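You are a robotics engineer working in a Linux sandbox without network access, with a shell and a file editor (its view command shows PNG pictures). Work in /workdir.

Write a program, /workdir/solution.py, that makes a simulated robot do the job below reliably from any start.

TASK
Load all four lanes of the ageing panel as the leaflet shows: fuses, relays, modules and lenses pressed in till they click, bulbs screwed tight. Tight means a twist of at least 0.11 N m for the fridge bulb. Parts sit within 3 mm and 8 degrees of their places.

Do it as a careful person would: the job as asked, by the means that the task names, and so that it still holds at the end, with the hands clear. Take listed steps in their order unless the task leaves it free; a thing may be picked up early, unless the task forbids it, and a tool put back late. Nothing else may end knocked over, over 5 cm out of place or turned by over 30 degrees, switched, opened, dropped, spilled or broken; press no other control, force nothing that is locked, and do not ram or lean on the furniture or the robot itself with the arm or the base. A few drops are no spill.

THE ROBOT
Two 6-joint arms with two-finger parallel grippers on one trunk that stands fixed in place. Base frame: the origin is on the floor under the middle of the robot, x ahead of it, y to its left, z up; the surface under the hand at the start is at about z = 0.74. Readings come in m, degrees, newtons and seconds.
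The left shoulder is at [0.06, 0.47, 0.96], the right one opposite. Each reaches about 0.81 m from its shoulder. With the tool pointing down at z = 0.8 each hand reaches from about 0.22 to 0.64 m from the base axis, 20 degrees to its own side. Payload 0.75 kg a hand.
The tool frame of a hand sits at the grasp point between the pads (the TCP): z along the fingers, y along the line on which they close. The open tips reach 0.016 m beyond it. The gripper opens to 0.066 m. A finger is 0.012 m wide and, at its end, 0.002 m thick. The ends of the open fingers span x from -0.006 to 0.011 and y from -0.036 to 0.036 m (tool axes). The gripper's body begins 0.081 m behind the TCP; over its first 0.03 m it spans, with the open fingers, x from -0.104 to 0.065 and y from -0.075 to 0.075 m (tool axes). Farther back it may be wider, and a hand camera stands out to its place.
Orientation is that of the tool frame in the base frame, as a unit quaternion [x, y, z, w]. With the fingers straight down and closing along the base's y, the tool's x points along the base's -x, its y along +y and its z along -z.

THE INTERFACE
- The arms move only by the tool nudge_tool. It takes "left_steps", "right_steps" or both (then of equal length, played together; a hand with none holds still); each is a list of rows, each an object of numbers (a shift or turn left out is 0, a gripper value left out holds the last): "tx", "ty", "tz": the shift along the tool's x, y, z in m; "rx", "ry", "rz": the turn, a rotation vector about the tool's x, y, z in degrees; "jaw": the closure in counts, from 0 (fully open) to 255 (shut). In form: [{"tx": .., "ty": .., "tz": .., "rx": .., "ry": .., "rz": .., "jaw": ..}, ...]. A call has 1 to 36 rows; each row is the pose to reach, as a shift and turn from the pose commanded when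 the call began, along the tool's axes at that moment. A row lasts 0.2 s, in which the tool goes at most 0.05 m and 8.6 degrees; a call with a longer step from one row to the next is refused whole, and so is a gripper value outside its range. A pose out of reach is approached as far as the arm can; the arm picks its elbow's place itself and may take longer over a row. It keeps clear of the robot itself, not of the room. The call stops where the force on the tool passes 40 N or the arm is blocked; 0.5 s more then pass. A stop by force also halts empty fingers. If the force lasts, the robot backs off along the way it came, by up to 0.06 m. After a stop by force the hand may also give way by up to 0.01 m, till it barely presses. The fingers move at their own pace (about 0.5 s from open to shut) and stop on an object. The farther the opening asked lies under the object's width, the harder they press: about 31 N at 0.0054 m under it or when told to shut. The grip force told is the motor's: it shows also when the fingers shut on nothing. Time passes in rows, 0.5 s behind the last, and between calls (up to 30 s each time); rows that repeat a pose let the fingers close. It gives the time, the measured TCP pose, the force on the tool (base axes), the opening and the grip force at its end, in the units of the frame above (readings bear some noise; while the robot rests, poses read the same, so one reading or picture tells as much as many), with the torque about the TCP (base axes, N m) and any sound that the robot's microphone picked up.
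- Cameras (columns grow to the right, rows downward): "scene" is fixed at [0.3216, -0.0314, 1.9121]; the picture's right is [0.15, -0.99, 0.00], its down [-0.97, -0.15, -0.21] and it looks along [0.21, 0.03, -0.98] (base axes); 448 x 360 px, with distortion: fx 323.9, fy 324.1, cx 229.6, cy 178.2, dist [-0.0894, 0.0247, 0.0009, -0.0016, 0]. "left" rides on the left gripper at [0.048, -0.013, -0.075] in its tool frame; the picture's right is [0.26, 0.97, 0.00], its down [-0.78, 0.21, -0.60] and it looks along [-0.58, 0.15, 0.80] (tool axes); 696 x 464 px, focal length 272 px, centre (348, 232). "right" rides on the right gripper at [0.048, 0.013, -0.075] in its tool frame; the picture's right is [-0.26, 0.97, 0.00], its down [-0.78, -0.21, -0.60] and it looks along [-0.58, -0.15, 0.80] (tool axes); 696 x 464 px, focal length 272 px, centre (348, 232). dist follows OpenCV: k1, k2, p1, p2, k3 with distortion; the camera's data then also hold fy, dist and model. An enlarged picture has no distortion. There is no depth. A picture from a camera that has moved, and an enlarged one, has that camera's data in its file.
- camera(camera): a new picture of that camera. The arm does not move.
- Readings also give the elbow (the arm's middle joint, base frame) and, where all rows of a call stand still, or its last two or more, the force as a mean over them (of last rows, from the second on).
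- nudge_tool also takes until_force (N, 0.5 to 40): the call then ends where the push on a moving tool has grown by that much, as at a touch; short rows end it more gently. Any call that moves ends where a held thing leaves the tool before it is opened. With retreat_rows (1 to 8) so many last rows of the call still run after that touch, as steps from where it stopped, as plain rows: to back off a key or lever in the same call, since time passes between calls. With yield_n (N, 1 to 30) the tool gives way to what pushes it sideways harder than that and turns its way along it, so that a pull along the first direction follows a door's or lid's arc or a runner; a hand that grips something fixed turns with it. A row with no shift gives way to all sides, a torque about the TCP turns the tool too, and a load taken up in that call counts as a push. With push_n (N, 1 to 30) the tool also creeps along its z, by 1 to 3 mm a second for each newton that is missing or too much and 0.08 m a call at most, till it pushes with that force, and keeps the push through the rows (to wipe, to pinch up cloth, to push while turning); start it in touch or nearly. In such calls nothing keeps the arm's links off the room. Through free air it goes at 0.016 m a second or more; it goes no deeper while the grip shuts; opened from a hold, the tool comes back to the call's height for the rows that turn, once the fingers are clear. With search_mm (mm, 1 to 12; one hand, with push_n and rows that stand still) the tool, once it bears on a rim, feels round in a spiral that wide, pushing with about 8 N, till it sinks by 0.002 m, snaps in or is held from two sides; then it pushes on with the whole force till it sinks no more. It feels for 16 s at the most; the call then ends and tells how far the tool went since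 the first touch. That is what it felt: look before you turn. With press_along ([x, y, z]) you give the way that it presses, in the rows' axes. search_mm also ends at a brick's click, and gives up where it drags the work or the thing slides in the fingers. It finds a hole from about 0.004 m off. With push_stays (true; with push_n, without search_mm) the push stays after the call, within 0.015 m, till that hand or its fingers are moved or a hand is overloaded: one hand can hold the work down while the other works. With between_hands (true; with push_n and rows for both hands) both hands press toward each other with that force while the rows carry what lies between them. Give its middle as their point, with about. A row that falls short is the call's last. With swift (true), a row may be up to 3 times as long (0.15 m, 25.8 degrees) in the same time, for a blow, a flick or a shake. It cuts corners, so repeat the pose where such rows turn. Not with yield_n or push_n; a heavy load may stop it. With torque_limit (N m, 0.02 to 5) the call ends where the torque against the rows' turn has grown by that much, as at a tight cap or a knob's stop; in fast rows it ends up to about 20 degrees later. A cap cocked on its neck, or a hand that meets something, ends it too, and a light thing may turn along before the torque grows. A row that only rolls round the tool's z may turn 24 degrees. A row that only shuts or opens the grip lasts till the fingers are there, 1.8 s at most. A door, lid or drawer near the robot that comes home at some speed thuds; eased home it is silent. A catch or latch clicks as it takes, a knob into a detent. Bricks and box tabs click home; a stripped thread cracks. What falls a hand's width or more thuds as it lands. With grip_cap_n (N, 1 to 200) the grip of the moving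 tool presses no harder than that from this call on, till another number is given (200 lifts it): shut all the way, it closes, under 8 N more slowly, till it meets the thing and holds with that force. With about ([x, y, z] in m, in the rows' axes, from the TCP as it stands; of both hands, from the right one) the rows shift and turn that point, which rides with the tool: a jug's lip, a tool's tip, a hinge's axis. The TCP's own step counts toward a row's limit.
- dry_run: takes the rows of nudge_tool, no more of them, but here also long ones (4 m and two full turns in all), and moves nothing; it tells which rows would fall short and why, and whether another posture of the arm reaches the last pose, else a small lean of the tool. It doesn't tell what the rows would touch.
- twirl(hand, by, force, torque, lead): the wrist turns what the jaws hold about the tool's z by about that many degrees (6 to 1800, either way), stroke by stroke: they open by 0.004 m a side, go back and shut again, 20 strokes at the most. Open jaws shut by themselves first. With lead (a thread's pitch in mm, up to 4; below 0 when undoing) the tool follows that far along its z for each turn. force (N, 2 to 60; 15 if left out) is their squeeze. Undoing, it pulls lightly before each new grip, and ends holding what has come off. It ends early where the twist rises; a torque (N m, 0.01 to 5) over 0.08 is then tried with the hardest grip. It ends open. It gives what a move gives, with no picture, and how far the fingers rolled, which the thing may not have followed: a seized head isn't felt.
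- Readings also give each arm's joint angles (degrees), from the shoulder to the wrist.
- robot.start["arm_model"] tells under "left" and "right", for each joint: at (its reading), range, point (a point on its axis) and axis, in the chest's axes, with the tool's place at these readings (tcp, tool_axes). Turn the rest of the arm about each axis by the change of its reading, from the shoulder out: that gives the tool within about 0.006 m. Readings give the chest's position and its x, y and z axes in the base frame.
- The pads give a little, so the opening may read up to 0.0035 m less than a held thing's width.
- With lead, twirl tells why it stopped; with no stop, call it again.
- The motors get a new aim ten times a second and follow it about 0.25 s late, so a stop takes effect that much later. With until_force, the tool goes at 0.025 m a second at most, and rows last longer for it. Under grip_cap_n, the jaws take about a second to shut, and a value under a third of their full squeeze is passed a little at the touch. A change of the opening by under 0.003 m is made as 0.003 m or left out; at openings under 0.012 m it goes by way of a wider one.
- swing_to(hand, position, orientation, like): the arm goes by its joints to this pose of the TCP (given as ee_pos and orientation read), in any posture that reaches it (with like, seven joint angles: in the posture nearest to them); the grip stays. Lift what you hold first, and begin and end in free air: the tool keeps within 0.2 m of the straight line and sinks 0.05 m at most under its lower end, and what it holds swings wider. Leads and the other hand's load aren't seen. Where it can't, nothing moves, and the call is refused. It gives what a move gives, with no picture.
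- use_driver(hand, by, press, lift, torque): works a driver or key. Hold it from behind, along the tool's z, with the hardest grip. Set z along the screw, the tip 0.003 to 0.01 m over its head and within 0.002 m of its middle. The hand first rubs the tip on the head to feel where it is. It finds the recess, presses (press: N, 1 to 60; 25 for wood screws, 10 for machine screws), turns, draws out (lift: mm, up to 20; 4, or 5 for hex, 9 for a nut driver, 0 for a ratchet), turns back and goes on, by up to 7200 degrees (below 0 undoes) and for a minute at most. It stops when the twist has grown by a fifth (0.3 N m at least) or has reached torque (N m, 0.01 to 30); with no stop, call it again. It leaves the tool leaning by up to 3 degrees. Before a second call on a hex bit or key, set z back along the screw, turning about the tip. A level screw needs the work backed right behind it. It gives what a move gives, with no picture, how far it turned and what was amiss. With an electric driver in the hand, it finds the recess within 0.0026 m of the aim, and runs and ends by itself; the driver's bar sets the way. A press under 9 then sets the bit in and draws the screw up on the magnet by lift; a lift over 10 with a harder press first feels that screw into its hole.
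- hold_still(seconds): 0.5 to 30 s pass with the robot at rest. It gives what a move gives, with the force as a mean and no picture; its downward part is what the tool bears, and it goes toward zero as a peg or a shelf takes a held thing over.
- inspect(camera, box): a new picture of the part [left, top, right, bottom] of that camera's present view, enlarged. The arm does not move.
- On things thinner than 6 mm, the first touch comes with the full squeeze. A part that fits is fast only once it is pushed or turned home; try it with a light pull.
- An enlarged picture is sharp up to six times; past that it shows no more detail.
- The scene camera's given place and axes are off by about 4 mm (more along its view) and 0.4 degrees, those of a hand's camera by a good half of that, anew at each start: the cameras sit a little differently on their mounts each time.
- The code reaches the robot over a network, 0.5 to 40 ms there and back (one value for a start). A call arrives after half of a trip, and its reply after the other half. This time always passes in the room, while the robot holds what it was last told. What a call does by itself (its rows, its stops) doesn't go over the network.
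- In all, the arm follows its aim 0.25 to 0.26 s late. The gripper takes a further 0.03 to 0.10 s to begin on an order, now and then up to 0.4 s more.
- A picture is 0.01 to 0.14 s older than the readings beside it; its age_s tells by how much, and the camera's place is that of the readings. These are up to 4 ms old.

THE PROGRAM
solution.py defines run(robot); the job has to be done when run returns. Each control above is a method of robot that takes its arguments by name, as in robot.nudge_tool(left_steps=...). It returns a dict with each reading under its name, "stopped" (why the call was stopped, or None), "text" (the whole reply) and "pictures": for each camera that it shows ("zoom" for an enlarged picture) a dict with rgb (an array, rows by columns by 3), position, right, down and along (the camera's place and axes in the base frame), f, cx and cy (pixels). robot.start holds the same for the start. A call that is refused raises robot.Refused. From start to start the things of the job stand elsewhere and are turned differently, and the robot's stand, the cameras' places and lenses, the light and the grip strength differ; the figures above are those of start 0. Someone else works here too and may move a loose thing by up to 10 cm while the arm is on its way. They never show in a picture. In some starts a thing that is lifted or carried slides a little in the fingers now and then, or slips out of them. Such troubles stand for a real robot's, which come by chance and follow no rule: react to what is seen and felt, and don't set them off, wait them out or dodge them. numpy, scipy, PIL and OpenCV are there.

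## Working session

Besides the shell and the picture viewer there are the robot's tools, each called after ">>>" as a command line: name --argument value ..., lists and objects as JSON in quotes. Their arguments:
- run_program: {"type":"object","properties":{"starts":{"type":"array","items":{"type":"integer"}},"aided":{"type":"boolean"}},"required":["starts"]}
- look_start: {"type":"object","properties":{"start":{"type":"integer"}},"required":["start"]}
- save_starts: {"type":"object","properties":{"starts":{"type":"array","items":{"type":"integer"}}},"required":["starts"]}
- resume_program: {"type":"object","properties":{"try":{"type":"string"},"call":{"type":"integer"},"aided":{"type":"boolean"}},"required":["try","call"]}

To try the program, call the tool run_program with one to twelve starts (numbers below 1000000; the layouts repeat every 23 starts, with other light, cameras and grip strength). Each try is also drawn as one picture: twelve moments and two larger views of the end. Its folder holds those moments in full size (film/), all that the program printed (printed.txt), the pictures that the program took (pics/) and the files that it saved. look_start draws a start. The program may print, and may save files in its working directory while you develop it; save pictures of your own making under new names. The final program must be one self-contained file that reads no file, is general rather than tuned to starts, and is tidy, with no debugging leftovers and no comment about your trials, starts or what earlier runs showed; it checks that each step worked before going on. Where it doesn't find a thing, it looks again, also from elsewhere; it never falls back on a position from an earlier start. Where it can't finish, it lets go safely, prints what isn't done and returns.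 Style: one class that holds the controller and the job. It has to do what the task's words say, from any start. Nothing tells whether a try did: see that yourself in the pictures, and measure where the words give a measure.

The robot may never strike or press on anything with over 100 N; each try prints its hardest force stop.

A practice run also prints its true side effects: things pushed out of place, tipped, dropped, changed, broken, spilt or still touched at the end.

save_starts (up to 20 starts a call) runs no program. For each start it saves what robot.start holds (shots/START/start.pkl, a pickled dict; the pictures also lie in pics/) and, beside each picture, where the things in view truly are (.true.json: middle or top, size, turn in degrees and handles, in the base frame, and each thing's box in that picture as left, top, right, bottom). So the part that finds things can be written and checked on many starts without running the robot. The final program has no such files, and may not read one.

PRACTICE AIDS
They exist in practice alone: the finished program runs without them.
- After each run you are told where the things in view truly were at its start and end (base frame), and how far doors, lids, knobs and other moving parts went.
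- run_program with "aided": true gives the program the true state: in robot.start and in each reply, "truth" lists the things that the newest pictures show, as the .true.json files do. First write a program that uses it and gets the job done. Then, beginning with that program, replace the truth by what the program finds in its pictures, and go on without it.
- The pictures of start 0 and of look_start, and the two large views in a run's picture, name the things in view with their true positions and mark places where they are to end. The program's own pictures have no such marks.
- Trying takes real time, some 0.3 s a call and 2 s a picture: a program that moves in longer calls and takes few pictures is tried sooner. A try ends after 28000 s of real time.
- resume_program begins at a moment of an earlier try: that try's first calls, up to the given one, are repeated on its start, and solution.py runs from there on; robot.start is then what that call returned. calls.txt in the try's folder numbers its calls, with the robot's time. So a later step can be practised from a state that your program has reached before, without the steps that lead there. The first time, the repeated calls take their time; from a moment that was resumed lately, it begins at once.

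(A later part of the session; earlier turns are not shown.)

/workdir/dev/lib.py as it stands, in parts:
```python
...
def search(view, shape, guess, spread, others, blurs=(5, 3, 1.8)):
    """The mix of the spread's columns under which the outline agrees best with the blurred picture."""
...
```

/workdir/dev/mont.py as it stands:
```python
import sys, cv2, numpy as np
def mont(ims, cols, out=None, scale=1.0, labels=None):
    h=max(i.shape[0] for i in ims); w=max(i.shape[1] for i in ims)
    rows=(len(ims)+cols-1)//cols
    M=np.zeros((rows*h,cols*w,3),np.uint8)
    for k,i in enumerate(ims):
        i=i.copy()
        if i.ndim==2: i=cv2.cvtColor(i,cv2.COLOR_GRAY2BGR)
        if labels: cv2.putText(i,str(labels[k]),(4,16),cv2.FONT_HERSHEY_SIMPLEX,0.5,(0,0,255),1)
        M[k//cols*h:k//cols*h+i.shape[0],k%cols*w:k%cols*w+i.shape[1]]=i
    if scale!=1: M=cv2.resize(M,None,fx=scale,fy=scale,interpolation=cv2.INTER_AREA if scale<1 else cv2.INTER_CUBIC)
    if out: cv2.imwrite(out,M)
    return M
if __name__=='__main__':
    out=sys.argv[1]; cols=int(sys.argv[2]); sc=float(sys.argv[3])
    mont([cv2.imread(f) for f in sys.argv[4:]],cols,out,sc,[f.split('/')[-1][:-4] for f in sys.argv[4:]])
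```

```bash
cd /workdir && sed -i "s/(left|right) cost (\\\\S+) from/(left|right)() from/" dev/tr.py && python3 dev/tr.py 046 506 511 513; cat dev/tw.py; grep -n -E "=====|twist|bulb -?[0-9]|stroke" runs/046_start511/dev.txt | sed -n '/bulb 3/,$p' | awk '{ if ($2=="bulb") printf "[z%s ", $3; else if ($2=="twist") printf "%s g%s] ", $3,$4; else printf "\n%s\n", $0}' | cut -c1-1200
```

```text
--- 506 ABORT find
blue relay 0: #304l(347,261,758)-115/15>N T-find #311l(345,182,758)153/50>0
module 3: #353r(416,-517,747)10/5>3 T-home #410r(465,-206,773)-0/9>3
bulb 3: #616l(649,154,776)0/50>0 #639r(609,4,808)45/50>3 T-home #778r(609,-206,798)15/25>3 T-carry #847r(594,-209,808)12/17>3 T-find ABORT find
--- 511 ABORT carry
module 2: #459r(375,-390,746)-25/10>2 T-carry #479r(468,-135,790)1/6>2 T-carry #512r(468,-135,783)1/18>2
bulb 1: #949l(650,214,776)15/50>0 #970r(611,7,809)45/49>1 T-home #1173r(611,-63,799)30/40>1 T-home #1352r(611,-63,808)45/45>1 T-carry ABORT carry
--- 513 All four lanes are loaded.
clear lens 2: #544r(680,-325,751)1/25>2 T-lens
import sys,glob,re,numpy as np
for p in sys.argv[1:]:
  for R in sorted(glob.glob('/workdir/runs/%s*'%p)):
    out=[];cur=None
    for l in open(R+'/dev.txt'):
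        w=l.split()
        if w[:1]==['stroke']: cur=[];out.append(cur)
        elif w[:1]==['bulb'] and cur is not None: z=float(w[1])
        elif w[:1]==['twist']: cur.append((z,float(w[1]),int(w[2])))
    s=[]
    for c in out:
        c=np.array(c); run=np.median(c[c[:,0]>1.5,1]); s.append('n%d z%.1f run %.2f±%.2f +%.2f +%.2f g%d'%(len(c),c[-1,0],run,c[c[:,0]>1.5,1].std(),c[-2,1]-run,c[-1,1]-run,c[-1,2]))
    print(R[-8:],' | '.join(s))

1067:   ===== bulb 3

1071:   find bulb 0.82 0.82 [ 1.21  0.17 -0.89  0.    0.    0.  ] at [637.8  98.8 775.1] 

1081:   held bulb 0.88 0.89 [-1.04  0.31  0.09 -0.38  0.31 -1.04] at [636.7  98.9 775.2] 

1085:   held bulb 0.80 0.82 [ 1.32 -0.79 -0.57 -0.25 -0.69 -0.39] at [611.8   4.5 834.7] 

1088:   held bulb 0.79 0.77 [-0.75  0.5   0.29  0.46  0.45 -0.65] at [609.    6.7 820.5] 

1095:   held bulb 0.84 0.84 [-0.38 -0.    0.29 -0.19  0.68 -1.56] at [610.4   6.4 807.1] 

1104:   find bulb 0.93 0.92 [ 0.   -0.88 -0.16 -1.57  1.75 -0.  ] at [610.3   5.6 807.1] 

1114:   held bulb 0.85 0.83 [-0.16 -0.13  0.13  1.23 -1.22  0.12] at [610.3   5.3 807.2] 

1118:   held bulb 0.84 0.84 [-0.09  0.4   0.07  2.52 -0.38  0.56] at [ 611.  -204.9  829.3] 

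1121:   held bulb 0.79 0.78 [ 0.42  0.58 -0.23  0.35 -0.43  0.23] at [ 611.4 -203.1  817.6] 

1126:   held bulb 0.78 0.84 [-0.09  0.3  -0.33  0.07  0.74  0.51] at [ 611.8 -203.6  807. ] 

1131:   stroke right 25 [ 70. -20.]
[z8.16 0.04 g20] [z7.33 0.06 g20] [z6.76 0.06 g20] [z6.02 0.07 g20] [z5.42 0.1 g20] [z4.55 0.08 g20] [z4.04 0.09 g20] [z3.3 0.08 g20] [z2.49 0.08 g20] [z1.89 -0.01 g20] [z1.12 0.04 g20] [z0.38 0.31 g20] [z-0.32 0.29 g20] 
1239:   ===== bulb 2

1243:   find bulb 0.86 0.87 [-0.01  1.14 -0.34  0.    0.    0.  ] at [643.2 157.2 775.7] 

1257:   held bulb 0.85 0.86 [ 0.02  0.1  -0.52 -0.39  0.47 -0.94] at [643.3 156.1 775.1] 

1261:   held bulb 0.84 0.81 [ 1.85 -0.55 -0.19 -0.96 -3.65 -0.15] at [612.5   7.1 831.4] 

1264:   held bulb 0.82 0.82 [-0.81  0.21  0.02  0.44  1.51 -0.43] at [610.3   8.5 819.7] 

1271:   held bulb 0.83 0.84 [-0.32  0.09  0.05 -0.03  0.49 -0.6 ] at [610.9   6.  808.5] 

1280:   find bulb 0.89 0.89 [-0.76 -0.82 -2.1  -3.48  3.38  0.  ] at [610.2   6.  806.6] 

1286:   held bulb 0.83 0.84 [ 0.2   0.21  0.71  2.47 -2.25  0.07] at [610.6   6.  807.3] 

1290:   held bulb 0.76 0.77 [ 1.41 -0.15  0.21 -0.15 -4.68 -0.02] at [ 613.3 -134.2  833.6] 

1293:   held bulb 0.82 0.80 [-0.68  0.07 -0.09  0.24  1.96 -0.12] at [ 611.3 -133.6  818.8] 

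1304:   held bulb 0.88 0.88 [-0.67  0.11 -0.07 -0.09  0.96  0.2 ] at [ 611.1 -133.4  807.3] 

1309:   stroke right 35 [ 75. -15.]
[z7.8 0.14 g20] [z7.18 0.12 g20] [z6.61 0.11 g20] [z5.9 0.1 g20] [z5.15 0.07 g20] [z4.41 0.12 g20] [z3.79 0.11 g20] [z3.07 0.11 g20] [z2.6 0.14 g20] [z1.58 0.1 g20] [z0.95 0.11 g20] [z0.26 0.31 g20] [z-0.47 0.19 g20] [z-0.45 0.09 g22] [z-0.52 0.21 g24] [z-0.53 0.27 g26] 
1442:   ===== bulb 1

1446:   find bulb 0.90 0.90 [ 0.   -0.   -0.28 -0.    0.   -0.  ] at [650.  213.8 775.7] 

1456:   held bulb 0.89 0.85 [ 1.09  0.37  0.04 -0.45  0.16 -1.36] at [651.1 214.1 775.8] 

1460:   held bulb 0.81 0.76 [ 2.26 -0.67 -0.6  -0.09 -1.72  0.1 ] at [611.7   4.7 832.8] 

1463:   held bulb 0.89 0.83 [-0.76  0.23  0.34 -0.06  0.13 -0.64] at [610.1   6.7 824. ] 

1470:   held bulb 0.87 0.81 [-0.69  0.17 -0.2   0.32  2.2  -0.81] at [611.    6.9 809.8] 

1479:   find bulb 0.90 0.90 [-0.79 -1.48 -2.06 -1.91  0.29  0.  ] at [610.1   5.7 807.1] 

1489:   held bulb 0.83 0.84 [ 0.37  0.39 -0.29  1.5  -0.86 -0.19] at [610.7   5.9 806.8] 

1493:   held bulb 0.81 0.79 [ 2.21  0.41 -0.59  0.44 -4.03  0.46] at [614.3 -64.5 827.3] 

1496:   held bulb 0.81 0.80 [-0.58 -0.   -0.3  -0.07  2.51  0.25] at [610.  -63.1 818.2] 

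1509:   held bulb 0.80 0.81 [-0.36 -0.04 -0.36  0.01  1.49  0.24] at [611.4 -63.5 806.9] 

1514:   stroke right 40 [70.  0.]
[z7.9 0.15 g20] [z7.51 0.11 g20] [z6.8 0.11 g20] [z6.39 0.12 g20] [z5.77 0.14 g20] [z5.29 0.11 g20] [z4.72 0.09 g20] [z4.13 0.07 g20] [z3.66 0.07 g20] [z3.09 0.06 g20] [z2.6 0.13 g20] [z1.98 0.09 g20] [z1.41 0.13 g20] [z0.94 0.07 g20] [z0.4 0.14 g20] [z-0.13 0.21 g20] [z-0.29 0.21 g22] [z-0.43 0.19 g24] [z-0.31 0.23 g26] [z-0.33 0.2 g28] [z-0.29 0.24 g30] [z-0.27 0.17 g32] [z-0.31 0.23 g34] [z-0.33 0.23 g36] [z-0.32 0.24 g38] [z-0.42 0.23 g40] [z-0.41 0.23 g42] [z-0.34 0.21 g44] 
1792:   find bulb 0.92 0.90 [-1.66 -0.35  0.74 -0.94  2.65 -0.  ] at [609.8 -63.8 799.5] 

1798:   held bulb 0.92 0.93 [ 0.18  0.18 -0.27  0.14  0.17  0.66] at [610.2 -64.  799.2] 

1803:   held bulb 0.94 0.94 [ 5.97  3.37 -5.35  2.07 -3.04  0.23] at [609.4 -64.3 799.5] 

1806:   held bulb 0.94 0.93 [-0.15  0.12 -0.06  0.13  0.62  0.74] at [609.3 -64.5 799.6] 

1823:   held bulb 0.90 0.93 [ 1.79  1.18 -1.48 -1.02  1.14  0.18] at [609.3 -64.1 799.6] 

1828:   stroke right 40 [70.  0.]
[z8.57 0.22 g20] [z8.39 0.23 g20] [z8.45 0.18 g20] [z8.45 0.2 g20] [z8.44 0.21 g20] [z8.49 0.17 g20] [z8.53 0.21 g20] [z8.35 0.2 g20] [z8.45 0.2 g20] [z8.56 0.2 g20] [z8.52 0.21 g20] [z8.39 0.25 g20] [z8.52 0.21 g20] [z8.7 0.18 g20] [z8.34 0.21 g20] [z8.39 0.25 g20] [z8.38 0.26 g20] [z8.44 0.19 g20] [z8.38 0.21 g20] [z8.32 0.27 g20] [z8.32 0.25 g20] [z8.56 0.23 g20] [z8.43 0.24 g20] [z8.56 0.25 g20] [z8.44 0.19 g20] [z8.49 0.17 g20] [z8.51 0.22 g20] [z8.52 0.18 g20] 
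2055:   find bulb 0.97 0.97 [-1.76 -0.96 -8.25 -1.91  3.16 -0.  ] at [609.6 -64.4 799.4] 

2067:   held bulb 0.88 0.83 [ 0.92  0.93 -1.28 -0.05  0.71  0.14] at [610.7 -63.7 798.1] 

2072:   held bulb 0.89 0.90 [ 3.72  3.92 -2.46  3.06 -3.96  0.09] at [610.3 -64.2 798.8] 

2075:   held bulb 0.89 0.89 [ 5.55  1.87 -2.92  0.5   0.32  0.28] at [608.6 -63.7 800. ] 

2092:   held bulb 0.92 0.90 [ -2.15  -1.86 -18.76  -0.69   3.9   -0.2 ] at [610.8 -63.2 798.4] 
```

```bash
cd /workdir && sed -n '1820,1872p' runs/046_start511/dev.txt | cut -c1-170 | sed 's/stops so far.*//'
```

```text
   #1193 nu r 5  t 1941.3 p 603.8 -80.2 828.3 F -2 -2 -8 M 0.09 -0.18 0.02 w 23.2 16.4 
   #1194 nu r 4  t 1942.7 p 604.3 -80.3 827.6 F 7 5 -3 M -0.08 0.21 0.01 w 23.2 16.5 
   sight 1195 panel ('0.83 745', array([-0.04, -0.09, -0.18,  0.01,  0.04,  0.1 ]))
   held bulb 0.90 0.93 [ 1.79  1.18 -1.48 -1.02  1.14  0.18] at [609.3 -64.1 799.6] 
   off [-3.04 -1.46  0.53 -1.54  2.24  0.36]
   #1196 nu r 2  t 1944.0 p 604.0 -80.3 827.7 F -6 -4 -1 M 0.13 -0.14 0.02 w 23.2 16.3 
   #1197 nu r 1  t 1944.9 p 604.0 -79.7 829.5 F -2 -1 0 M 0.0 0.07 -0.04 w 36.3 0.1 
   #1198 nu r 5  t 1946.4 p 602.6 -78.4 856.8 F 2 2 -4 M 0.06 -0.15 0.05 w 36.3 0.0 
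   stroke right 40 [70.  0.]
   #1199 sw r 0  t 1947.2 p 601.2 -79.0 858.8 F 7 6 -3 M 0.05 -0.17 0.03 w 36.3 0.1 
   #1200 nu r 13  t 1950.4 p 615.8 -74.5 871.5 F 2 1 2 M -0.11 0.07 0.11 w 40.3 0.1 
   #1201 nu r 6  t 1952.1 p 615.4 -74.4 835.7 F 1 1 3 M -0.11 0.13 0.1 w 40.3 0.0 
   al [ 1.24  0.35 -1.    0.07  0.06 -0.4 ]
   bulb 8.57 0.31 0.79
   #1203 nu r 1 {'grip_cap_n': 20} t 1954.0 p 615.9 -75.8 831.8 F 2 0 2 M -0.13 0.05 0.1 w 23.9 16.5 
   #1204 nu r 16  t 1957.8 p 610.5 -75.4 820.9 F -10 -10 1 M 0.24 -0.03 0.18 w 23.6 16.3 
   twist 0.22 20 [-0.48 -0.12 -1.62  0.07 -0.13 -0.05]
   #1205 nu r 1  t 1958.7 p 611.6 -75.0 821.2 F 3 3 1 M -0.07 0.16 -0.07 w 39.7 0.1 
   #1206 nu r 16  t 1962.7 p 616.4 -73.8 837.5 F -11 -5 2 M 0.04 -0.14 -0.09 w 39.7 0.1 
   al [ 0.14 -0.34 -2.58 -0.05  0.43 -0.35]
   #1207 nu r 2  t 1963.6 p 616.5 -73.4 837.4 F -5 -3 2 M 0.01 0.15 0.09 w 39.7 0.0 
   al [ 0.06 -0.73 -2.46 -0.09  0.23 -0.25]
   bulb 8.39 0.33 0.78
   #1209 nu r 1 {'grip_cap_n': 20} t 1965.8 p 617.1 -73.4 837.4 F -13 -7 3 M -0.06 -0.22 -0.24 w 23.9 16.8 
   #1210 nu r 16  t 1969.5 p 612.3 -75.8 826.3 F -9 -9 1 M 0.24 0.0 0.21 w 23.2 14.8 
   twist 0.23 20 [ 0.41 -0.29 -1.55  0.07  0.2  -0.38]
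   #1211 nu r 1  t 1970.4 p 612.4 -76.7 825.3 F -10 -9 1 M 0.08 -0.08 0.11 w 40.3 0.0 
   #1212 nu r 16  t 1974.2 p 616.9 -73.5 835.6 F -12 -6 2 M -0.05 -0.2 -0.09 w 40.3 0.0 
   al [-0.35 -0.62 -0.86  0.    0.29 -0.22]
   bulb 8.45 0.3 0.78
   #1214 nu r 1 {'grip_cap_n': 20} t 1975.4 p 617.1 -73.1 836.1 F -12 -6 1 M 0.04 -0.25 -0.26 w 23.9 18.3 
   #1215 nu r 16  t 1979.1 p 614.0 -75.7 825.2 F -6 -6 1 M 0.18 -0.03 0.18 w 23.2 14.7 
   twist 0.18 20 [-1.05 -0.25 -1.77  0.14  0.3  -0.32]
   #1216 nu r 1  t 1980.1 p 614.0 -76.2 825.7 F 2 2 2 M -0.13 0.06 -0.05 w 40.3 0.1 
   #1217 nu r 16  t 1983.8 p 617.0 -73.9 835.8 F -12 -5 2 M 0.0 -0.17 -0.1 w 40.3 0.1 
   al [-0.41 -0.24 -0.96 -0.08  0.27 -0.4 ]
   bulb 8.45 0.33 0.79
   #1219 nu r 1 {'grip_cap_n': 20} t 1985.7 p 617.3 -72.8 836.9 F -5 -2 6 M -0.1 0.25 0.15 w 23.9 16.9 
   #1220 nu r 16  t 1989.5 p 614.0 -75.7 826.1 F -9 -8 1 M 0.16 -0.03 0.2 w 23.2 15.9 
   twist 0.2 20 [-0.67 -0.31 -1.79  0.05  0.08 -0.41]
   #1221 nu r 1  t 1990.4 p 613.9 -75.7 826.0 F -2 -3 1 M 0.01 -0.03 0.06 w 40.3 0.1 
   #1222 nu r 16  t 1994.1 p 617.4 -74.2 837.2 F -11 -6 2 M -0.05 -0.17 -0.08 w 40.3 0.0 
   al [-0.93  0.15 -2.41  0.14  0.21 -0.04]
   bulb 8.44 0.31 0.78
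   #1224 nu r 1 {'grip_cap_n': 20} t 1996.1 p 617.0 -73.2 838.1 F -3 -2 2 M -0.08 0.07 0.09 w 23.6 17.0 
   #1225 nu r 16  t 1999.8 p 613.4 -75.8 827.4 F -9 -9 1 M 0.19 -0.06 0.2 w 23.2 15.4 
   twist 0.21 20 [-0.53 -0.11 -1.99  0.15  0.2  -0.45]
   #1226 nu r 1  t 2000.7 p 613.6 -75.7 827.4 F -9 -10 2 M 0.08 -0.11 0.13 w 40.3 0.0 
   #1227 nu r 16  t 2004.5 p 615.9 -74.6 835.9 F -12 -6 0 M -0.03 -0.15 -0.07 w 40.3 0.1 
   al [ 0.7   0.47 -1.13 -0.04  0.21 -0.01]
   bulb 8.49 0.33 0.79
   #1229 nu r 1 {'grip_cap_n': 20} t 2006.4 p 616.7 -73.6 836.3 F -4 -3 2 M -0.01 0.07 0.08 w 23.9 16.1 
   #1230 nu r 16  t 2010.2 p 614.2 -75.5 825.7 F -4 -4 1 M 0.11 -0.02 0.17 w 23.2 15.2 
```

```bash
cd /workdir && grep -l -i crack runs/04*/dev.txt; python3 dev/tw.py 042 043; grep -h "grip_cap_n': 200" runs/046_start511/dev.txt | awk '{print $(NF-1),$NF}' | head -n 5 | tr '\n' ';';  grep -h "grip_cap_n': 200" runs/046_start506/dev.txt | awk '{print $(NF-1),$NF}' | head -n 5 | tr '\n' ';'; grep -h "grip_cap_n': 200" runs/046_start513/dev.txt | awk '{print $(NF-1),$NF}' | head -n 5 | tr '\n' ';'
```

```text
_start17 n13 z-0.3 run 0.10±0.02 +0.23 +0.23 g20 | n15 z-0.3 run 0.17±0.03 +0.17 +0.18 g22 | n17 z-0.4 run 0.17±0.02 +0.27 +0.24 g20 | n23 z-0.0 run 0.13±0.02 +0.23 +0.22 g20
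_start18 n13 z-0.2 run 0.11±0.03 +0.38 +0.31 g20 | n13 z-0.4 run 0.12±0.02 +0.29 +0.29 g20 | n20 z-0.3 run 0.12±0.03 +0.08 +0.18 g24 | n25 z-0.1 run 0.12±0.02 +0.10 +0.24 g24
_start20 n13 z-0.1 run 0.10±0.02 +0.24 +0.19 g20 | n13 z-0.3 run 0.15±0.05 +0.18 +0.24 g20 | n22 z-0.3 run 0.12±0.03 +-0.06 +0.15 g26 | n23 z-0.6 run 0.22±0.02 +0.26 +0.24 g22
_start21 n13 z-0.3 run 0.08±0.04 +0.21 +0.23 g20 | n14 z-0.3 run 0.14±0.03 +0.17 +0.21 g20 | n19 z-0.1 run 0.13±0.03 +0.19 +0.26 g20 | n23 z-0.1 run 0.20±0.07 +0.29 +0.21 g20
_start22 n13 z0.1 run 0.11±0.01 +0.21 +0.22 g20 | n13 z-0.2 run 0.17±0.03 +0.18 +0.23 g20 | n21 z-0.3 run 0.13±0.02 +0.22 +0.19 g20 | n23 z-0.0 run 0.17±0.04 +0.27 +0.23 g22
_start23 n13 z-0.5 run 0.09±0.02 +0.19 +0.21 g20 | n14 z-0.5 run 0.16±0.02 +0.12 +0.16 g22 | n17 z-0.3 run 0.17±0.02 +0.18 +0.18 g20 | n26 z-0.0 run 0.14±0.02 +0.14 +0.35 g22
_start24 n13 z-0.3 run 0.06±0.02 +0.28 +0.24 g20 | n13 z-0.4 run 0.10±0.02 +0.15 +0.25 g20 | n16 z-0.3 run 0.12±0.03 +0.28 +0.26 g20 | n23 z-0.7 run 0.17±0.03 +0.20 +0.37 g22
_start25 n17 z-0.4 run 0.08±0.04 +0.18 +0.18 g26 | n13 z-0.6 run 0.11±0.02 +0.27 +0.29 g20 | n20 z-0.5 run 0.13±0.02 +0.17 +0.16 g24 | n23 z-0.6 run 0.19±0.02 +0.28 +0.29 g20
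_start26 n13 z-0.3 run 0.06±0.02 +0.19 +0.20 g20 | n16 z-0.4 run 0.11±0.02 +0.08 +0.16 g26 | n16 z-0.3 run 0.13±0.02 +0.23 +0.26 g20 | n28 z-0.1 run 0.14±0.02 +0.23 +0.31 g20
_start27 n13 z-0.2 run 0.07±0.05 +0.22 +0.23 g20 | n13 z-0.4 run 0.14±0.04 +0.23 +0.16 g20 | n17 z-0.3 run 0.14±0.03 +0.28 +0.32 g20 | n24 z-0.4 run 0.17±0.03 +0.20 +0.26 g24
_start28 n15 z-0.4 run 0.08±0.02 +0.13 +0.18 g22 | n13 z-0.5 run 0.09±0.02 +0.34 +0.23 g20 | n23 z-0.4 run 0.13±0.02 +0.10 +0.16 g32 | n23 z-0.5 run 0.17±0.03 +0.24 +0.24 g22
_start30 n17 z-0.1 run 0.07±0.02 +0.14 +0.17 g26 | n13 z-0.1 run 0.10±0.01 +0.18 +0.19 g20 | n21 z-0.1 run 0.07±0.02 +0.22 +0.16 g20 | n26 z-0.5 run 0.19±0.02 +0.03 +0.25 g28
start236 n14 z-0.2 run 0.08±0.02 +0.14 +0.20 g22 | n13 z-0.3 run 0.12±0.02 +0.29 +0.31 g20 | n23 z-0.3 run 0.10±0.02 +0.24 +0.16 g26 | n28 z-0.0 run 0.11±0.02 +0.18 +0.16 g20
start238 n13 z-0.1 run 0.11±0.02 +0.32 +0.28 g20 | n13 z-0.1 run 0.18±0.07 +0.22 +0.32 g20 | n21 z-0.3 run 0.14±0.03 +0.21 +0.27 g20 | n23 z-0.1 run 0.15±0.02 +0.47 +0.46 g22
start239 n13 z0.2 run 0.07±0.02 +0.32 +0.22 g20 | n13 z-0.0 run 0.11±0.02 +0.27 +0.23 g20 | n22 z-0.4 run 0.08±0.04 +0.20 +0.19 g22 | n23 z-0.5 run 0.19±0.03 +0.18 +0.20 g22
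start240 n14 z-0.3 run 0.10±0.02 +0.15 +0.15 g20 | n13 z-0.3 run 0.11±0.03 +0.29 +0.29 g20 | n18 z-0.3 run 0.14±0.03 +0.17 +0.16 g24 | n24 z-0.5 run 0.16±0.02 +0.27 +0.24 g24
start241 n13 z0.0 run 0.08±0.02 +0.28 +0.33 g20 | n13 z-0.2 run 0.15±0.03 +0.24 +0.29 g20 | n25 z-0.2 run 0.10±0.03 +0.22 +0.16 g20 | n23 z-0.0 run 0.17±0.03 +0.21 +0.25 g20
start242 n13 z0.1 run 0.11±0.02 +0.21 +0.20 g20 | n13 z-0.3 run 0.17±0.03 +0.20 +0.16 g20 | n23 z-0.3 run 0.12±0.02 +0.21 +0.19 g24 | n23 z-0.6 run 0.16±0.02 +0.25 +0.16 g22
start243 n13 z-0.1 run 0.07±0.02 +0.40 +0.41 g20 | n14 z-0.3 run 0.13±0.02 +0.24 +0.30 g20 | n16 z-0.2 run 0.15±0.03 +0.26 +0.28 g20 | n23 z-0.1 run 0.13±0.03 +0.40 +0.36 g22
start244 n14 z-0.1 run 0.10±0.02 +-0.01 +0.15 g22 | n13 z-0.2 run 0.17±0.02 +0.16 +0.29 g20 | n28 z-0.2 run 0.11±0.05 +0.27 +0.27 g20 | n23 z0.1 run 0.17±0.03 +0.22 +0.18 g20
start245 n14 z-0.3 run 0.08±0.03 +0.10 +0.15 g22 | n13 z-0.4 run 0.11±0.02 +0.29 +0.21 g20 | n16 z-0.3 run 0.14±0.03 +0.21 +0.21 g20 | n25 z-0.0 run 0.13±0.02 +0.19 +0.19 g20
start246 n15 z-0.4 run 0.10±0.03 +0.14 +0.18 g22 | n13 z-0.4 run 0.11±0.02 +0.19 +0.21 g20 | n15 z-0.3 run 0.17±0.06 +0.19 +0.17 g20 | n24 z-0.4 run 0.18±0.02 +0.14 +0.24 g22
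start247 n13 z-0.2 run 0.08±0.01 +0.18 +0.23 g20 | n13 z-0.2 run 0.14±0.03 +0.26 +0.22 g20 | n17 z-0.4 run 0.13±0.02 +0.26 +0.33 g20 | n23 z-0.1 run 0.15±0.02 +0.34 +0.24 g20
start249 n13 z-0.1 run 0.06±0.03 +0.27 +0.24 g20 | n13 z-0.2 run 0.10±0.01 +0.23 +0.20 g20 | n23 z-0.2 run 0.07±0.02 +0.16 +0.15 g24 | n25 z-0.6 run 0.18±0.03 +0.19 +0.18 g26
12.7 27.7;12.7 28.5;12.7 27.5;12.7 27.9;12.7 28.5;12.7 28.6;12.7 28.0;12.7 27.8;12.7 27.8;12.7 27.7;12.7 24.8;12.7 25.3;12.7 25.1;12.7 24.5;12.7 25.0;
```

```bash
cd /workdir && grep -n -E "twist|bulb -?[0-9]|stroke" runs/046_start506/dev.txt | awk '{ if ($2=="bulb") printf "[z%s ", $3; else if ($2=="twist") printf "%s g%s] ", $3,$4; else printf "\n%s\n", $0}' | cut -c1-1200; echo; sed -n '1168,1232p' runs/046_start506/dev.txt | cut -c1-150 | grep -v " al "
```

```text
953:   ===== bulb 3

957:   find bulb 0.92 0.92 [ 1.27  0.56  1.14  0.   -0.    0.  ] at [650.4 154.3 777.1] 

965:   held bulb 0.77 0.80 [ 0.29  0.19 -1.07  0.63  0.54  0.04] at [650.7 153.3 776.1] 

969:   held bulb 0.81 0.80 [ 0.71 -0.21  0.15 -0.33 -1.87  0.26] at [610.4   1.1 834.4] 

972:   held bulb 0.82 0.81 [-0.81  0.17 -0.04  0.24  1.95  0.2 ] at [608.3   3.1 818.6] 

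983:   held bulb 0.90 0.89 [-0.06 -0.11 -0.08 -0.51  0.82  0.51] at [609.3   3.6 807.5] 

992:   find bulb 0.91 0.91 [ 0.05 -1.23 -0.8  -1.34  1.38  0.  ] at [609.2   2.5 806.9] 

1006:   held bulb 0.84 0.82 [-0.04  0.09 -0.37  1.41 -1.47  0.57] at [609.3   2.4 806.5] 

1010:   held bulb 0.81 0.84 [ 1.89 -0.4  -0.29 -0.51 -2.7   0.64] at [ 611.5 -207.   832.7] 

1013:   held bulb 0.83 0.85 [ 0.07 -0.01  0.   -0.14 -0.34  0.5 ] at [ 609.4 -205.4  820.4] 

1018:   held bulb 0.85 0.85 [-0.25  0.01 -0.39  0.26  1.04  1.24] at [ 608.2 -206.1  806.3] 

1023:   stroke right 25 [ 70. -20.]
[z8.05 0.09 g20] [z7.12 0.07 g20] [z6.36 0.06 g20] [z5.79 0.05 g20] [z5.24 0.1 g20] [z4.44 0.08 g20] [z3.73 0.1 g20] [z3.06 0.1 g20] [z2.45 0.11 g20] [z1.57 0.14 g20] [z0.89 0.07 g20] [z0.11 0.28 g20] [z-0.39 0.17 g20] [z-0.44 0.18 g22] [z-0.44 0.19 g24] [z-0.5 0.23 g26] [z-0.52 0.23 g28] [z-0.52 0.23 g30] [z-0.44 0.19 g32] [z-0.45 0.22 g34] [z-0.46 0.2 g36] [z-0.47 0.2 g38] 
1195:   find bulb 0.98 0.99 [-1.47 -1.23 -0.55 -0.4   4.3  -0.  ] at [ 607.6 -207.6  797.4] 

1201:   held bulb 0.94 0.96 [ 0.13  0.18 -0.1   0.41  0.41  0.11] at [ 607.7 -207.4  797.3] 

1206:   held bulb 0.94 0.89 [ 7.9   2.08 -8.22  0.27  0.37  0.18] at [ 607.6 -207.   797.9] 

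1209:   held bulb 0.89 0.88 [-0.45 -0.02  0.23 -0.36  0.69  0.15] at [ 606.7 -206.7  798.6] 

1226:   held bulb 0.64 0.61 [-1.59  0.1   9.63 -2.66 25.5  -1.39] at [ 594.1 -209.5  808.1] 

1253:   find bulb 0.62 0.60 [ -1.16   4.38  -1.27   3.48   2.99 -10.35] at [ 592.7 -205.1  806.7] 

   #763 nu r 20  t 1188.6 p 609.3 -200.4 820.3 F -10 -5 1 M 0.01 -0.23 -0.03 w 40.1 0.0 
   bulb -0.45 0.82 0.69
   #765 nu r 1 {'grip_cap_n': 34} t 1189.7 p 609.4 -200.6 820.4 F -9 -2 1 M 0.0 -0.08 -0.02 w 23.0 27.6 
   #766 nu r 20  t 1194.2 p 613.2 -201.1 824.2 F -7 -7 1 M 0.27 -0.14 0.25 w 23.0 27.5 
   twist 0.22 34 [-2.38  0.96 -1.98  0.36  0.24 -0.55]
   #767 nu r 1  t 1195.9 p 613.3 -201.1 824.2 F -2 -2 0 M 0.04 -0.04 0.01 w 40.1 0.0 
   #768 nu r 20  t 1200.5 p 608.4 -199.9 821.2 F -12 -5 2 M -0.03 -0.2 -0.08 w 40.1 0.0 
   bulb -0.46 0.78 0.69
   #770 nu r 1 {'grip_cap_n': 36} t 1201.5 p 609.4 -200.2 821.4 F -11 -4 1 M 0.02 -0.2 -0.09 w 23.0 28.0 
   #771 nu r 20  t 1206.0 p 614.5 -201.4 825.1 F -6 -6 0 M 0.2 -0.09 0.24 w 23.0 27.7 
   twist 0.2 36 [-3.39  1.25 -1.86  0.25  0.56 -0.57]
   #772 nu r 1  t 1207.8 p 614.6 -201.4 825.1 F -2 -2 0 M 0.0 -0.02 0.01 w 40.1 0.1 
   #773 nu r 20  t 1212.3 p 608.3 -200.0 820.8 F -11 -4 1 M 0.0 -0.23 -0.04 w 40.1 0.1 
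   bulb -0.47 0.83 0.69
   #775 nu r 1 {'grip_cap_n': 38} t 1213.3 p 609.6 -200.5 820.5 F -11 -4 1 M 0.0 -0.18 -0.1 w 23.0 28.4 
   #776 nu r 20  t 1217.8 p 614.0 -201.2 824.5 F -9 -7 2 M 0.2 -0.2 0.24 w 23.0 27.6 
   twist 0.2 38 [-3.04  0.87 -2.13  0.45  0.07 -0.48]
   #777 nu r 1  t 1219.6 p 614.1 -201.2 824.5 F -2 -2 0 M 0.03 -0.06 0.03 w 40.1 0.1 
   #778 nu r 7  t 1221.5 p 613.6 -199.9 862.1 F 1 0 -4 M 0.06 -0.19 0.09 w 40.1 0.0 
   TROUBLE home
   TRUTH []
PLAN bulb right from [ 0.609 -0.206  0.798] yaw 15 lean 25 q [28, 45, 70, -10, 40, 19] to 3 [ 0.609 -0.206  0.798] yaw 15 lean 25 q [28, 45, 70, -10, 
   #780 nu r 9  t 1223.9 p 608.8 -199.7 862.9 F 2 1 2 M -0.06 0.23 -0.05 w 36.0 0.1 
   sight 781 panel ('0.85 768', array([-0.57, -0.87,  0.27,  0.07, -0.22, -0.05]))
   find bulb 0.98 0.99 [-1.47 -1.23 -0.55 -0.4   4.3  -0.  ] at [ 607.6 -207.6  797.4] 
   #782 nu r 9  t 1226.5 p 610.4 -200.2 823.3 F 1 0 3 M -0.01 0.25 -0.03 w 36.0 0.1 
   #783 nu r 2  t 1227.4 p 610.2 -201.0 821.1 F -4 -1 1 M 0.1 -0.01 -0.01 w 36.0 0.2 
   #784 nu r 1 {'grip_cap_n': 20} t 1228.8 p 610.4 -201.0 821.0 F 0 1 5 M -0.22 0.19 -0.02 w 23.5 18.2 
   held bulb 0.94 0.96 [ 0.13  0.18 -0.1   0.41  0.41  0.11] at [ 607.7 -207.4  797.3] 
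   #786 nu r 5  t 1230.4 p 607.6 -202.0 824.5 F 17 10 -19 M 0.11 -0.3 -0.02 w 23.5 15.9 
   #787 sw r 0  t 1231.2 p 606.7 -202.2 825.6 F 10 5 -13 M 0.02 -0.16 -0.02 w 23.5 15.6 
   #788 nu r 9  t 1233.5 p 601.9 -202.4 829.9 F 8 5 -4 M -0.02 0.3 -0.06 w 23.3 14.6 
   sight 789 panel ('0.84 754', array([-0.66, -0.72,  0.58, -0.04,  0.05, -0.01]))
   held bulb 0.94 0.89 [ 7.9   2.08 -8.22  0.27  0.37  0.18] at [ 607.6 -207.   797.9] 
   #790 nu r 7  t 1236.4 p 600.6 -202.4 830.1 F 30 16 -15 M -0.01 0.06 -0.07 w 23.3 14.8 
   sight 791 panel ('0.82 735', array([-0.49, -0.59,  0.25,  0.01, -0.  ,  0.  ]))
   held bulb 0.89 0.88 [-0.45 -0.02  0.23 -0.36  0.69  0.15] at [ 606.7 -206.7  798.6] 
   #792 nu r 2  t 1237.7 p 600.5 -202.4 830.2 F 26 13 -13 M 0.0 0.14 -0.05 w 23.3 14.9 
   #793 nu r 2  t 1239.2 p 599.4 -203.0 830.6 F 28 15 -16 M 0.06 0.04 -0.05 w 23.0 15.9 
   #794 nu r 2  t 1240.6 p 595.3 -204.0 832.6 F 15 8 -13 M 0.19 -0.09 -0.03 w 19.2 14.8 
   #795 nu r 2  t 1241.5 p 595.0 -204.1 832.7 F 17 11 -14 M -0.16 0.21 -0.05 w 18.7 15.5 
   #796 nu r 2  t 1242.5 p 595.1 -204.2 832.5 F 16 11 -11 M -0.28 0.26 -0.12 w 18.5 15.4 
   #797 nu r 2  t 1243.4 p 595.1 -204.2 832.6 F 14 10 -15 M -0.08 0.39 -0.07 w 18.5 15.4 
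   #798 nu r 5  t 1245.4 p 593.2 -204.9 832.3 F -2 0 -3 M 0.0 0.09 0.03 w 14.4 15.5 
   #799 nu r 6  t 1247.9 p 589.9 -205.1 829.9 F -2 -1 2 M 0.06 -0.1 0.0 w 0.0 21.6 stopped in row 6 (right hand): the held thing left the tool; the co
   sight 800 panel ('0.85 766', array([-0.27, -0.53,  0.55, -0.  , -0.04,  0.01]))
   held bulb 0.64 0.61 [-1.59  0.1   9.63 -2.66 25.5  -1.39] at [ 594.1 -209.5  808.1] 
   off [-28.84  -4.72  14.03  -3.55  27.64  -1.71]
   TROUBLE carry
   TRUTH []
   #802 nu r 2  t 1249.7 p 589.7 -205.1 829.8 F -3 -2 0 M 0.07 -0.15 0.04 w 0.0 21.9 
   #803 nu r 1  t 1250.6 p 590.2 -203.9 830.1 F 5 4 -2 M -0.09 0.15 -0.07 w 36.0 0.0 
   #804 nu r 7  t 1252.5 p 589.7 -205.4 868.3 F 1 1 -4 M 0.06 -0.22 0.06 w 36.0 0.2 
```

```bash
cd /workdir && cat > dev/rise.py <<'EOF'
import sys,glob,re
for p in sys.argv[1:]:
  for R in sorted(glob.glob('/workdir/runs/%s*'%p)):
    L=open(R+'/dev.txt').read().split('\n'); out=[]
    for i,l in enumerate(L):
        if re.search(r"nu r 1 \{'grip_cap_n': 20\}",l) and L[i+1].split()[:2]==['held','bulb']:
            a=l.split(); b=L[i+2].split(); pa=a.index('p'); pb=b.index('p')
            out.append('%s dz%.0f F%s%s'%(b[0],float(b[pb+3])-float(a[pa+3]),b[pb+7],' STOP' if 'stopped' in L[i+2] else ''))
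    print(R[-12:],' | '.join(out))
EOF
python3 dev/rise.py 042 043 046; cat dev/st.py; ls dev
```

```text
/042_start17 #846 dz24 F-6 | #956 dz25 F-6 | #1080 dz26 F-5
/042_start18 #684 dz28 F-4 | #794 dz23 F-6 | #910 dz24 F-5
/042_start20 #660 dz29 F-5 | #838 dz26 F-5 | #960 dz25 F-5
/042_start21 #801 dz27 F-4 | #912 dz25 F-5 | #1056 dz26 F-5
/042_start22 #654 dz26 F-5 | #780 dz23 F-4 | #898 dz24 F-5
/042_start23 #592 dz23 F-4 | #701 dz28 F-5 | #821 dz23 F-5
/042_start24 #741 dz27 F-5 | #848 dz25 F-4 | #962 dz27 F-4
/042_start25 #585 dz25 F-5 | #716 dz27 F-3 | #827 dz26 F-4
/042_start26 #579 dz28 F-5 | #696 dz25 F-5 | #836 dz27 F-5
/042_start27 #706 dz25 F-5 | #825 dz24 F-5 | #948 dz31 F-4
/042_start28 #715 dz24 F-4 | #836 dz26 F-4 | #948 dz27 F-5
/042_start30 #857 dz23 F-4 | #987 dz26 F-5 | #1097 dz26 F-5
043_start236 #585 dz25 F-5 | #697 dz24 F-5 | #809 dz28 F-4
043_start238 #660 dz25 F-5 | #776 dz28 F-5 | #898 dz30 F-6
043_start239 #708 dz26 F-4 | #832 dz26 F-4 | #956 dz28 F-4
043_start240 #614 dz28 F-4 | #740 dz23 F-5 | #855 dz25 F-5
043_start241 #663 dz28 F-5 | #771 dz24 F-5 | #889 dz24 F-5
043_start242 #697 dz28 F-4 | #814 dz26 F-5 | #930 dz26 F-4
043_start243 #814 dz26 F-5 | #921 dz28 F-4 | #1035 dz27 F-5
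043_start244 #655 dz26 F-5 | #780 dz25 F-5 | #900 dz28 F-5
043_start245 #851 dz26 F-5 | #971 dz25 F-6 | #1094 dz28 F-6
043_start246 #672 dz24 F-4 | #788 dz30 F-2 | #897 dz24 F-4
043_start247 #618 dz25 F-5 | #728 dz23 F-6 | #839 dz28 F-5
043_start249 #645 dz25 F-5 | #755 dz26 F-5 | #873 dz25 F-5
046_start506 #651 dz29 F-3 | #786 dz4 F-19
046_start511 #730 dz27 F-5 | #845 dz28 F-3 | #980 dz31 F-4 | #1181 dz3 F-19 | #1363 dz2 F-20
046_start513 #719 dz25 F-4 | #832 dz26 F-4 | #948 dz7 F2 STOP
import sys; sys.path.insert(0,'/workdir/dev')
from rv import *
def state(run,n=None):
    R=find(run); fs=sorted(glob.glob(R+'/state_*.pkl')); f=fs[0] if n is None else min(fs,key=lambda f:abs(int(f[-8:-4])-n))
    S=pickle.load(open(f,'rb')); d=PanelLoader(Fake()); d.errors=S['errors']; d.covariance=S['cov']; d.sightings=S['sightings']; d.panel_guess=S.get('panel_guess',pose(p=(0.535,-0.1,0.7645))); d.note=lambda *a:None
    for p in S['parts']: p=Record(**p); p.kind=KINDS[p.kind]; d.parts.append(p)
    d.racks=[(BULB_RACK if b else FUSE_RACK,T) for b,T in S['racks']]
    return d
ba.py
ba2.py
ba3.py
ba4.py
bear.py
brief.py
cal1.py
col1.py
det1.py
det2.py
det3.py
det4.py
drops.py
e1.py
e10.py
e11.py
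e12.py
e13.py
e14.py
e15.py
e16.py
e17.py
e18.py
e19.py
e1b.py
e2.py
e20.py
e21.py
e22.py
e3.py
e4.py
e5.py
e6.py
e7.py
e8.py
e9.py
ed.py
embed.py
exp_base.py
final.py
final_045.py
fp.pkl
full.py
fuse_cases.pkl
held_cases.pkl
inj.py
ins.py
k1.py
k2.py
kin.py
lib.py
miss.py
mont.py
odd.py
old.py
ov.py
parts1.py
parts2.py
pl1.py
pm.py
pp.pkl
rise.py
rv.py
seg.sh
sh1.py
sh2.py
src_037
src_039
src_041
src_042
src_043
src_043pre
src_044
src_045
srv1.py
srv2.py
srv3.py
srv4.py
srv5.py
st.py
sum.sh
t1.py
t10.py
t11.py
t12.py
t13.py
t14.py
t15.py
t16.py
t17.py
t18.py
t19.py
t2.py
t20.py
t21.py
t22.py
t23.py
t3.py
t30.py
t31.py
t32.pkl
t32.py
t33.py
t34.py
t4.py
t40.py
t41.py
t42.py
t43.py
t44.py
t45.py
t46.py
t5.py
t6.py
t7.py
t8.py
t9.py
tr.py
tw.py
views.pkl
views2.pkl
views3.pkl
vis.py
x1.py
x2.py
```

```bash
cd /workdir && sed -n '1462,1484p' runs/046_start513/dev.txt | cut -c1-150; cat dev/exp_base.py | head -40; cat dev/t46.py | head -30; cat dev/embed.py
```

```text
   al [1.28 0.34 0.96 0.3  0.22 0.23]
   #925 nu l 1 {'grip_cap_n': 20} t 1483.8 p 682.2 204.9 795.3 F -2 1 4 M 0.03 -0.06 -0.03 w 23.5 18.6 
   held bulb 0.84 0.85 [-0.02 -0.09 -0.85  0.03  0.48  0.43] at [684.9 206.9 775.4] 
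   #927 nu l 5  t 1486.0 p 679.3 206.3 816.1 F 6 -5 -5 M -0.08 -0.11 -0.16 w 23.5 19.4 
   #928 nu l 14  t 1489.3 p 600.3 9.3 854.4 F -6 5 2 M 0.08 0.17 0.01 w 23.5 18.9 
   sight 929 panel ('0.77 692', array([-0.37, -0.06, -0.23,  0.12,  0.13, -0.01]))
   held bulb 0.85 0.85 [ 0.53 -0.3  -0.22  0.02 -0.08  0.2 ] at [600.3   6.4 830.3] 
   #930 nu l 5  t 1491.2 p 604.6 10.9 847.1 F 2 -3 3 M 0.15 0.12 -0.04 w 23.5 19.0 
   sight 931 panel ('0.72 652', array([-0.35,  0.16, -0.12,  0.02,  0.09,  0.02]))
   held bulb 0.84 0.83 [-0.05 -0.04  0.02 -0.2  -0.17  0.28] at [604.4   7.5 823. ] 
   al [ 1.9  -0.03  9.16  0.05 -0.11 -0.15]
   #932 nu l 2  t 1493.1 p 604.3 11.2 845.1 F 7 -6 -1 M 0.15 0.13 -0.03 w 23.5 19.0 
   al [ 1.72 -0.09  7.17  0.02  0.27  0.19]
   #933 nu l 2  t 1494.0 p 606.3 11.3 846.9 F 6 -5 0 M 0.14 0.12 -0.02 w 23.5 19.6 
   al [-0.16  0.41  9.    0.72  0.44 -0.04]
   #934 nu l 5  t 1495.6 p 603.9 13.6 838.5 F -9 8 2 M -0.17 -0.12 0.08 w 23.5 19.1 
   #935 nu l 5  t 1497.1 p 605.2 12.5 834.3 F -9 7 2 M -0.11 -0.06 0.01 w 23.5 19.9 
   sight 936 panel ('0.70 470', array([-0.1 ,  0.05,  0.04,  0.09,  0.06,  0.01]))
   held bulb 0.87 0.86 [-0.67  0.35  0.26  0.34  0.09  0.28] at [604.1   9.5 810.5] 
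   off [-1.73  1.2  11.28  0.21 -0.2   0.32]
   #937 nu l 2  t 1498.4 p 605.3 12.4 834.2 F 6 -6 -2 M -0.06 0.07 -0.01 w 23.5 18.3 
   #938 nu l 1  t 1499.3 p 605.3 12.6 834.2 F 5 -3 -2 M -0.09 -0.05 0.03 w 36.5 0.0 
   #939 nu l 7  t 1501.3 p 605.0 12.8 877.0 F 5 -4 -5 M -0.08 -0.16 0.04 w 36.5 0.1 
LOG=[]
class Dev:
    def __init__(s,robot):
        s.robot=robot; s.r=robot.start; s.cmd={h:read_pose(s.r,h) for h in SIDE}
    def call(s,name,**k):
        r=getattr(s.robot,name)(**k)
        if 'left_ee_pos' in r: s.r=r
        LOG.append((name,k,{a:b for a,b in r.items() if a!='pictures'},{h:s.cmd[h].copy() for h in SIDE},{c:{a:b for a,b in p.items() if a!='rgb'} for c,p in r.get('pictures',{}).items()}))
        return r
    def swing(s,h,T):
        s.cmd[h]=T.copy()
        q=np.degrees(ik(h,T))
        return s.call('swing_to',hand=h,position=list(T[:3,3]),orientation=list(Rot.from_matrix(T[:3,:3]).as_quat()),like=[q[0],q[1],0,*q[2:]])
    def rows(s,h,Ts,jaw=None):
        out=[]
        for T in Ts:
            D=inv(s.cmd[h])@T; v=np.degrees(rotvec(D[:3,:3]))
            row=dict(zip(('tx','ty','tz','rx','ry','rz'),map(float,np.r_[D[:3,3],v])))
            if jaw is not None: row['jaw']=jaw
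            out.append(row)
        return out
    def path(s,h,Ts,jaw=None,**k):
        rows=s.rows(h,Ts,jaw); s.cmd[h]=Ts[-1].copy()
        return s.call('nudge_tool',**{h+'_steps':rows},**k)
    def move(s,h,T,step=0.02,ang=6,hold=1,**k):
        A=s.cmd[h]; v=rotvec(T[:3,:3]@A[:3,:3].T); d=T[:3,3]-A[:3,3]
        n=int(max(1,np.ceil(np.linalg.norm(d)/step),np.ceil(np.degrees(np.linalg.norm(v))/ang)))
        Ts=[pose(rotm(v*i/n)@A[:3,:3],A[:3,3]+d*i/n) for i in range(1,n+1)]+[T]*hold
        while Ts:
            r=s.path(h,Ts[:36],**k); Ts=Ts[36:]
        return r
    def show(s,h,tag=''):
        T=read_pose(s.r,h); C=s.cmd[h]
        dq=np.degrees(ik(h,T)-ik(h,C)) if ik(h,T) is not None and ik(h,C) is not None else None
        print(tag,'t',s.r['time'],'dp',np.round((T[:3,3]-C[:3,3])*1e3,1),'dq',None if dq is None else np.round(dq,2),'F',s.r[h+'_force'],s.r[h+'_moment'],s.r['stopped'])
def save(): pickle.dump(LOG,open('log.pkl','wb'))
from rv import *
d=load('42:17'); d.note=lambda w,p,f,T:print(w,'%.2f %.2f'%(f.share,f.like),(f.T[:3,3]*1e3).round(1),f.T[2,:3].round(2))
S=pickle.load(open(sorted(glob.glob('/workdir/runs/042_start17/state_02*.pkl'))[0],'rb'))
for p in S['parts']: p=Record(**p); p.kind=KINDS[p.kind]; d.parts.append(p)
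d.racks=[(BULB_RACK if b else FUSE_RACK,T) for b,T in S['racks']]
p=min(d.parts,key=lambda p:np.linalg.norm(p.T[:2,3]-(0.349,0.163))); print(p.T[:3,3],p.T[2,:3]); t=time.time(); d.find_again(get(d,223),p); print(time.time()-t)
import sys,base64,zlib; sys.path.insert(0,'/workdir/dev')
from rv import *
S=pickle.load(open(find(sys.argv[1])+'/state.pkl','rb')); S['views']=[]
print('import base64,zlib\nOLD=pickle.loads(zlib.decompress(base64.b64decode(%r)))'%base64.b64encode(zlib.compress(pickle.dumps(S))))
print('''def restore(d):
    d.errors=OLD['errors']; d.covariance=OLD['cov']; d.sightings=OLD['sightings']
    for p in OLD.get('parts',[]):
        p=Record(**p); p.kind=KINDS[p.kind]; p.rack=p.kind.rests[0].rack if p.rack else None; d.parts.append(p)
        if p.rack: d.racks.append((p.rack,p.T))
        if p.T[2,3]<0.3: d.held=p
''')
```

```bash
cd /workdir && python3 dev/rv.py 46:513 3 0.7 937 942 947 951 2>&1 | tail -n 2; sed -n '915,932p;1058,1068p' runs/045_start508/calls.txt | tr '\n' ';'
```

```text
915 1462.5 s nudge_tool;916 1464.2 s nudge_tool;917 1471.6 s nudge_tool;918 1479.1 s nudge_tool;919 1479.1 s camera;920 1480.2 s nudge_tool;921 1482.7 s nudge_tool;922 1483.7 s nudge_tool;923 1484.6 s nudge_tool;924 1485.5 s nudge_tool;925 1486.8 s nudge_tool;926 1486.8 s camera;927 1488.6 s nudge_tool;928 1489.4 s swing_to;929 1492.9 s nudge_tool;930 1492.9 s camera;931 1495.2 s nudge_tool;932 1495.2 s camera;1058 1737.0 s nudge_tool;1059 1737.0 s camera;1060 1738.0 s nudge_tool;1061 1741.5 s nudge_tool;1062 1743.3 s nudge_tool;1063 1745.2 s nudge_tool;1064 1753.0 s nudge_tool;1065 1753.7 s swing_to;1066 1759.9 s nudge_tool;1067 1759.9 s camera;1068 1762.3 s nudge_tool;
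```

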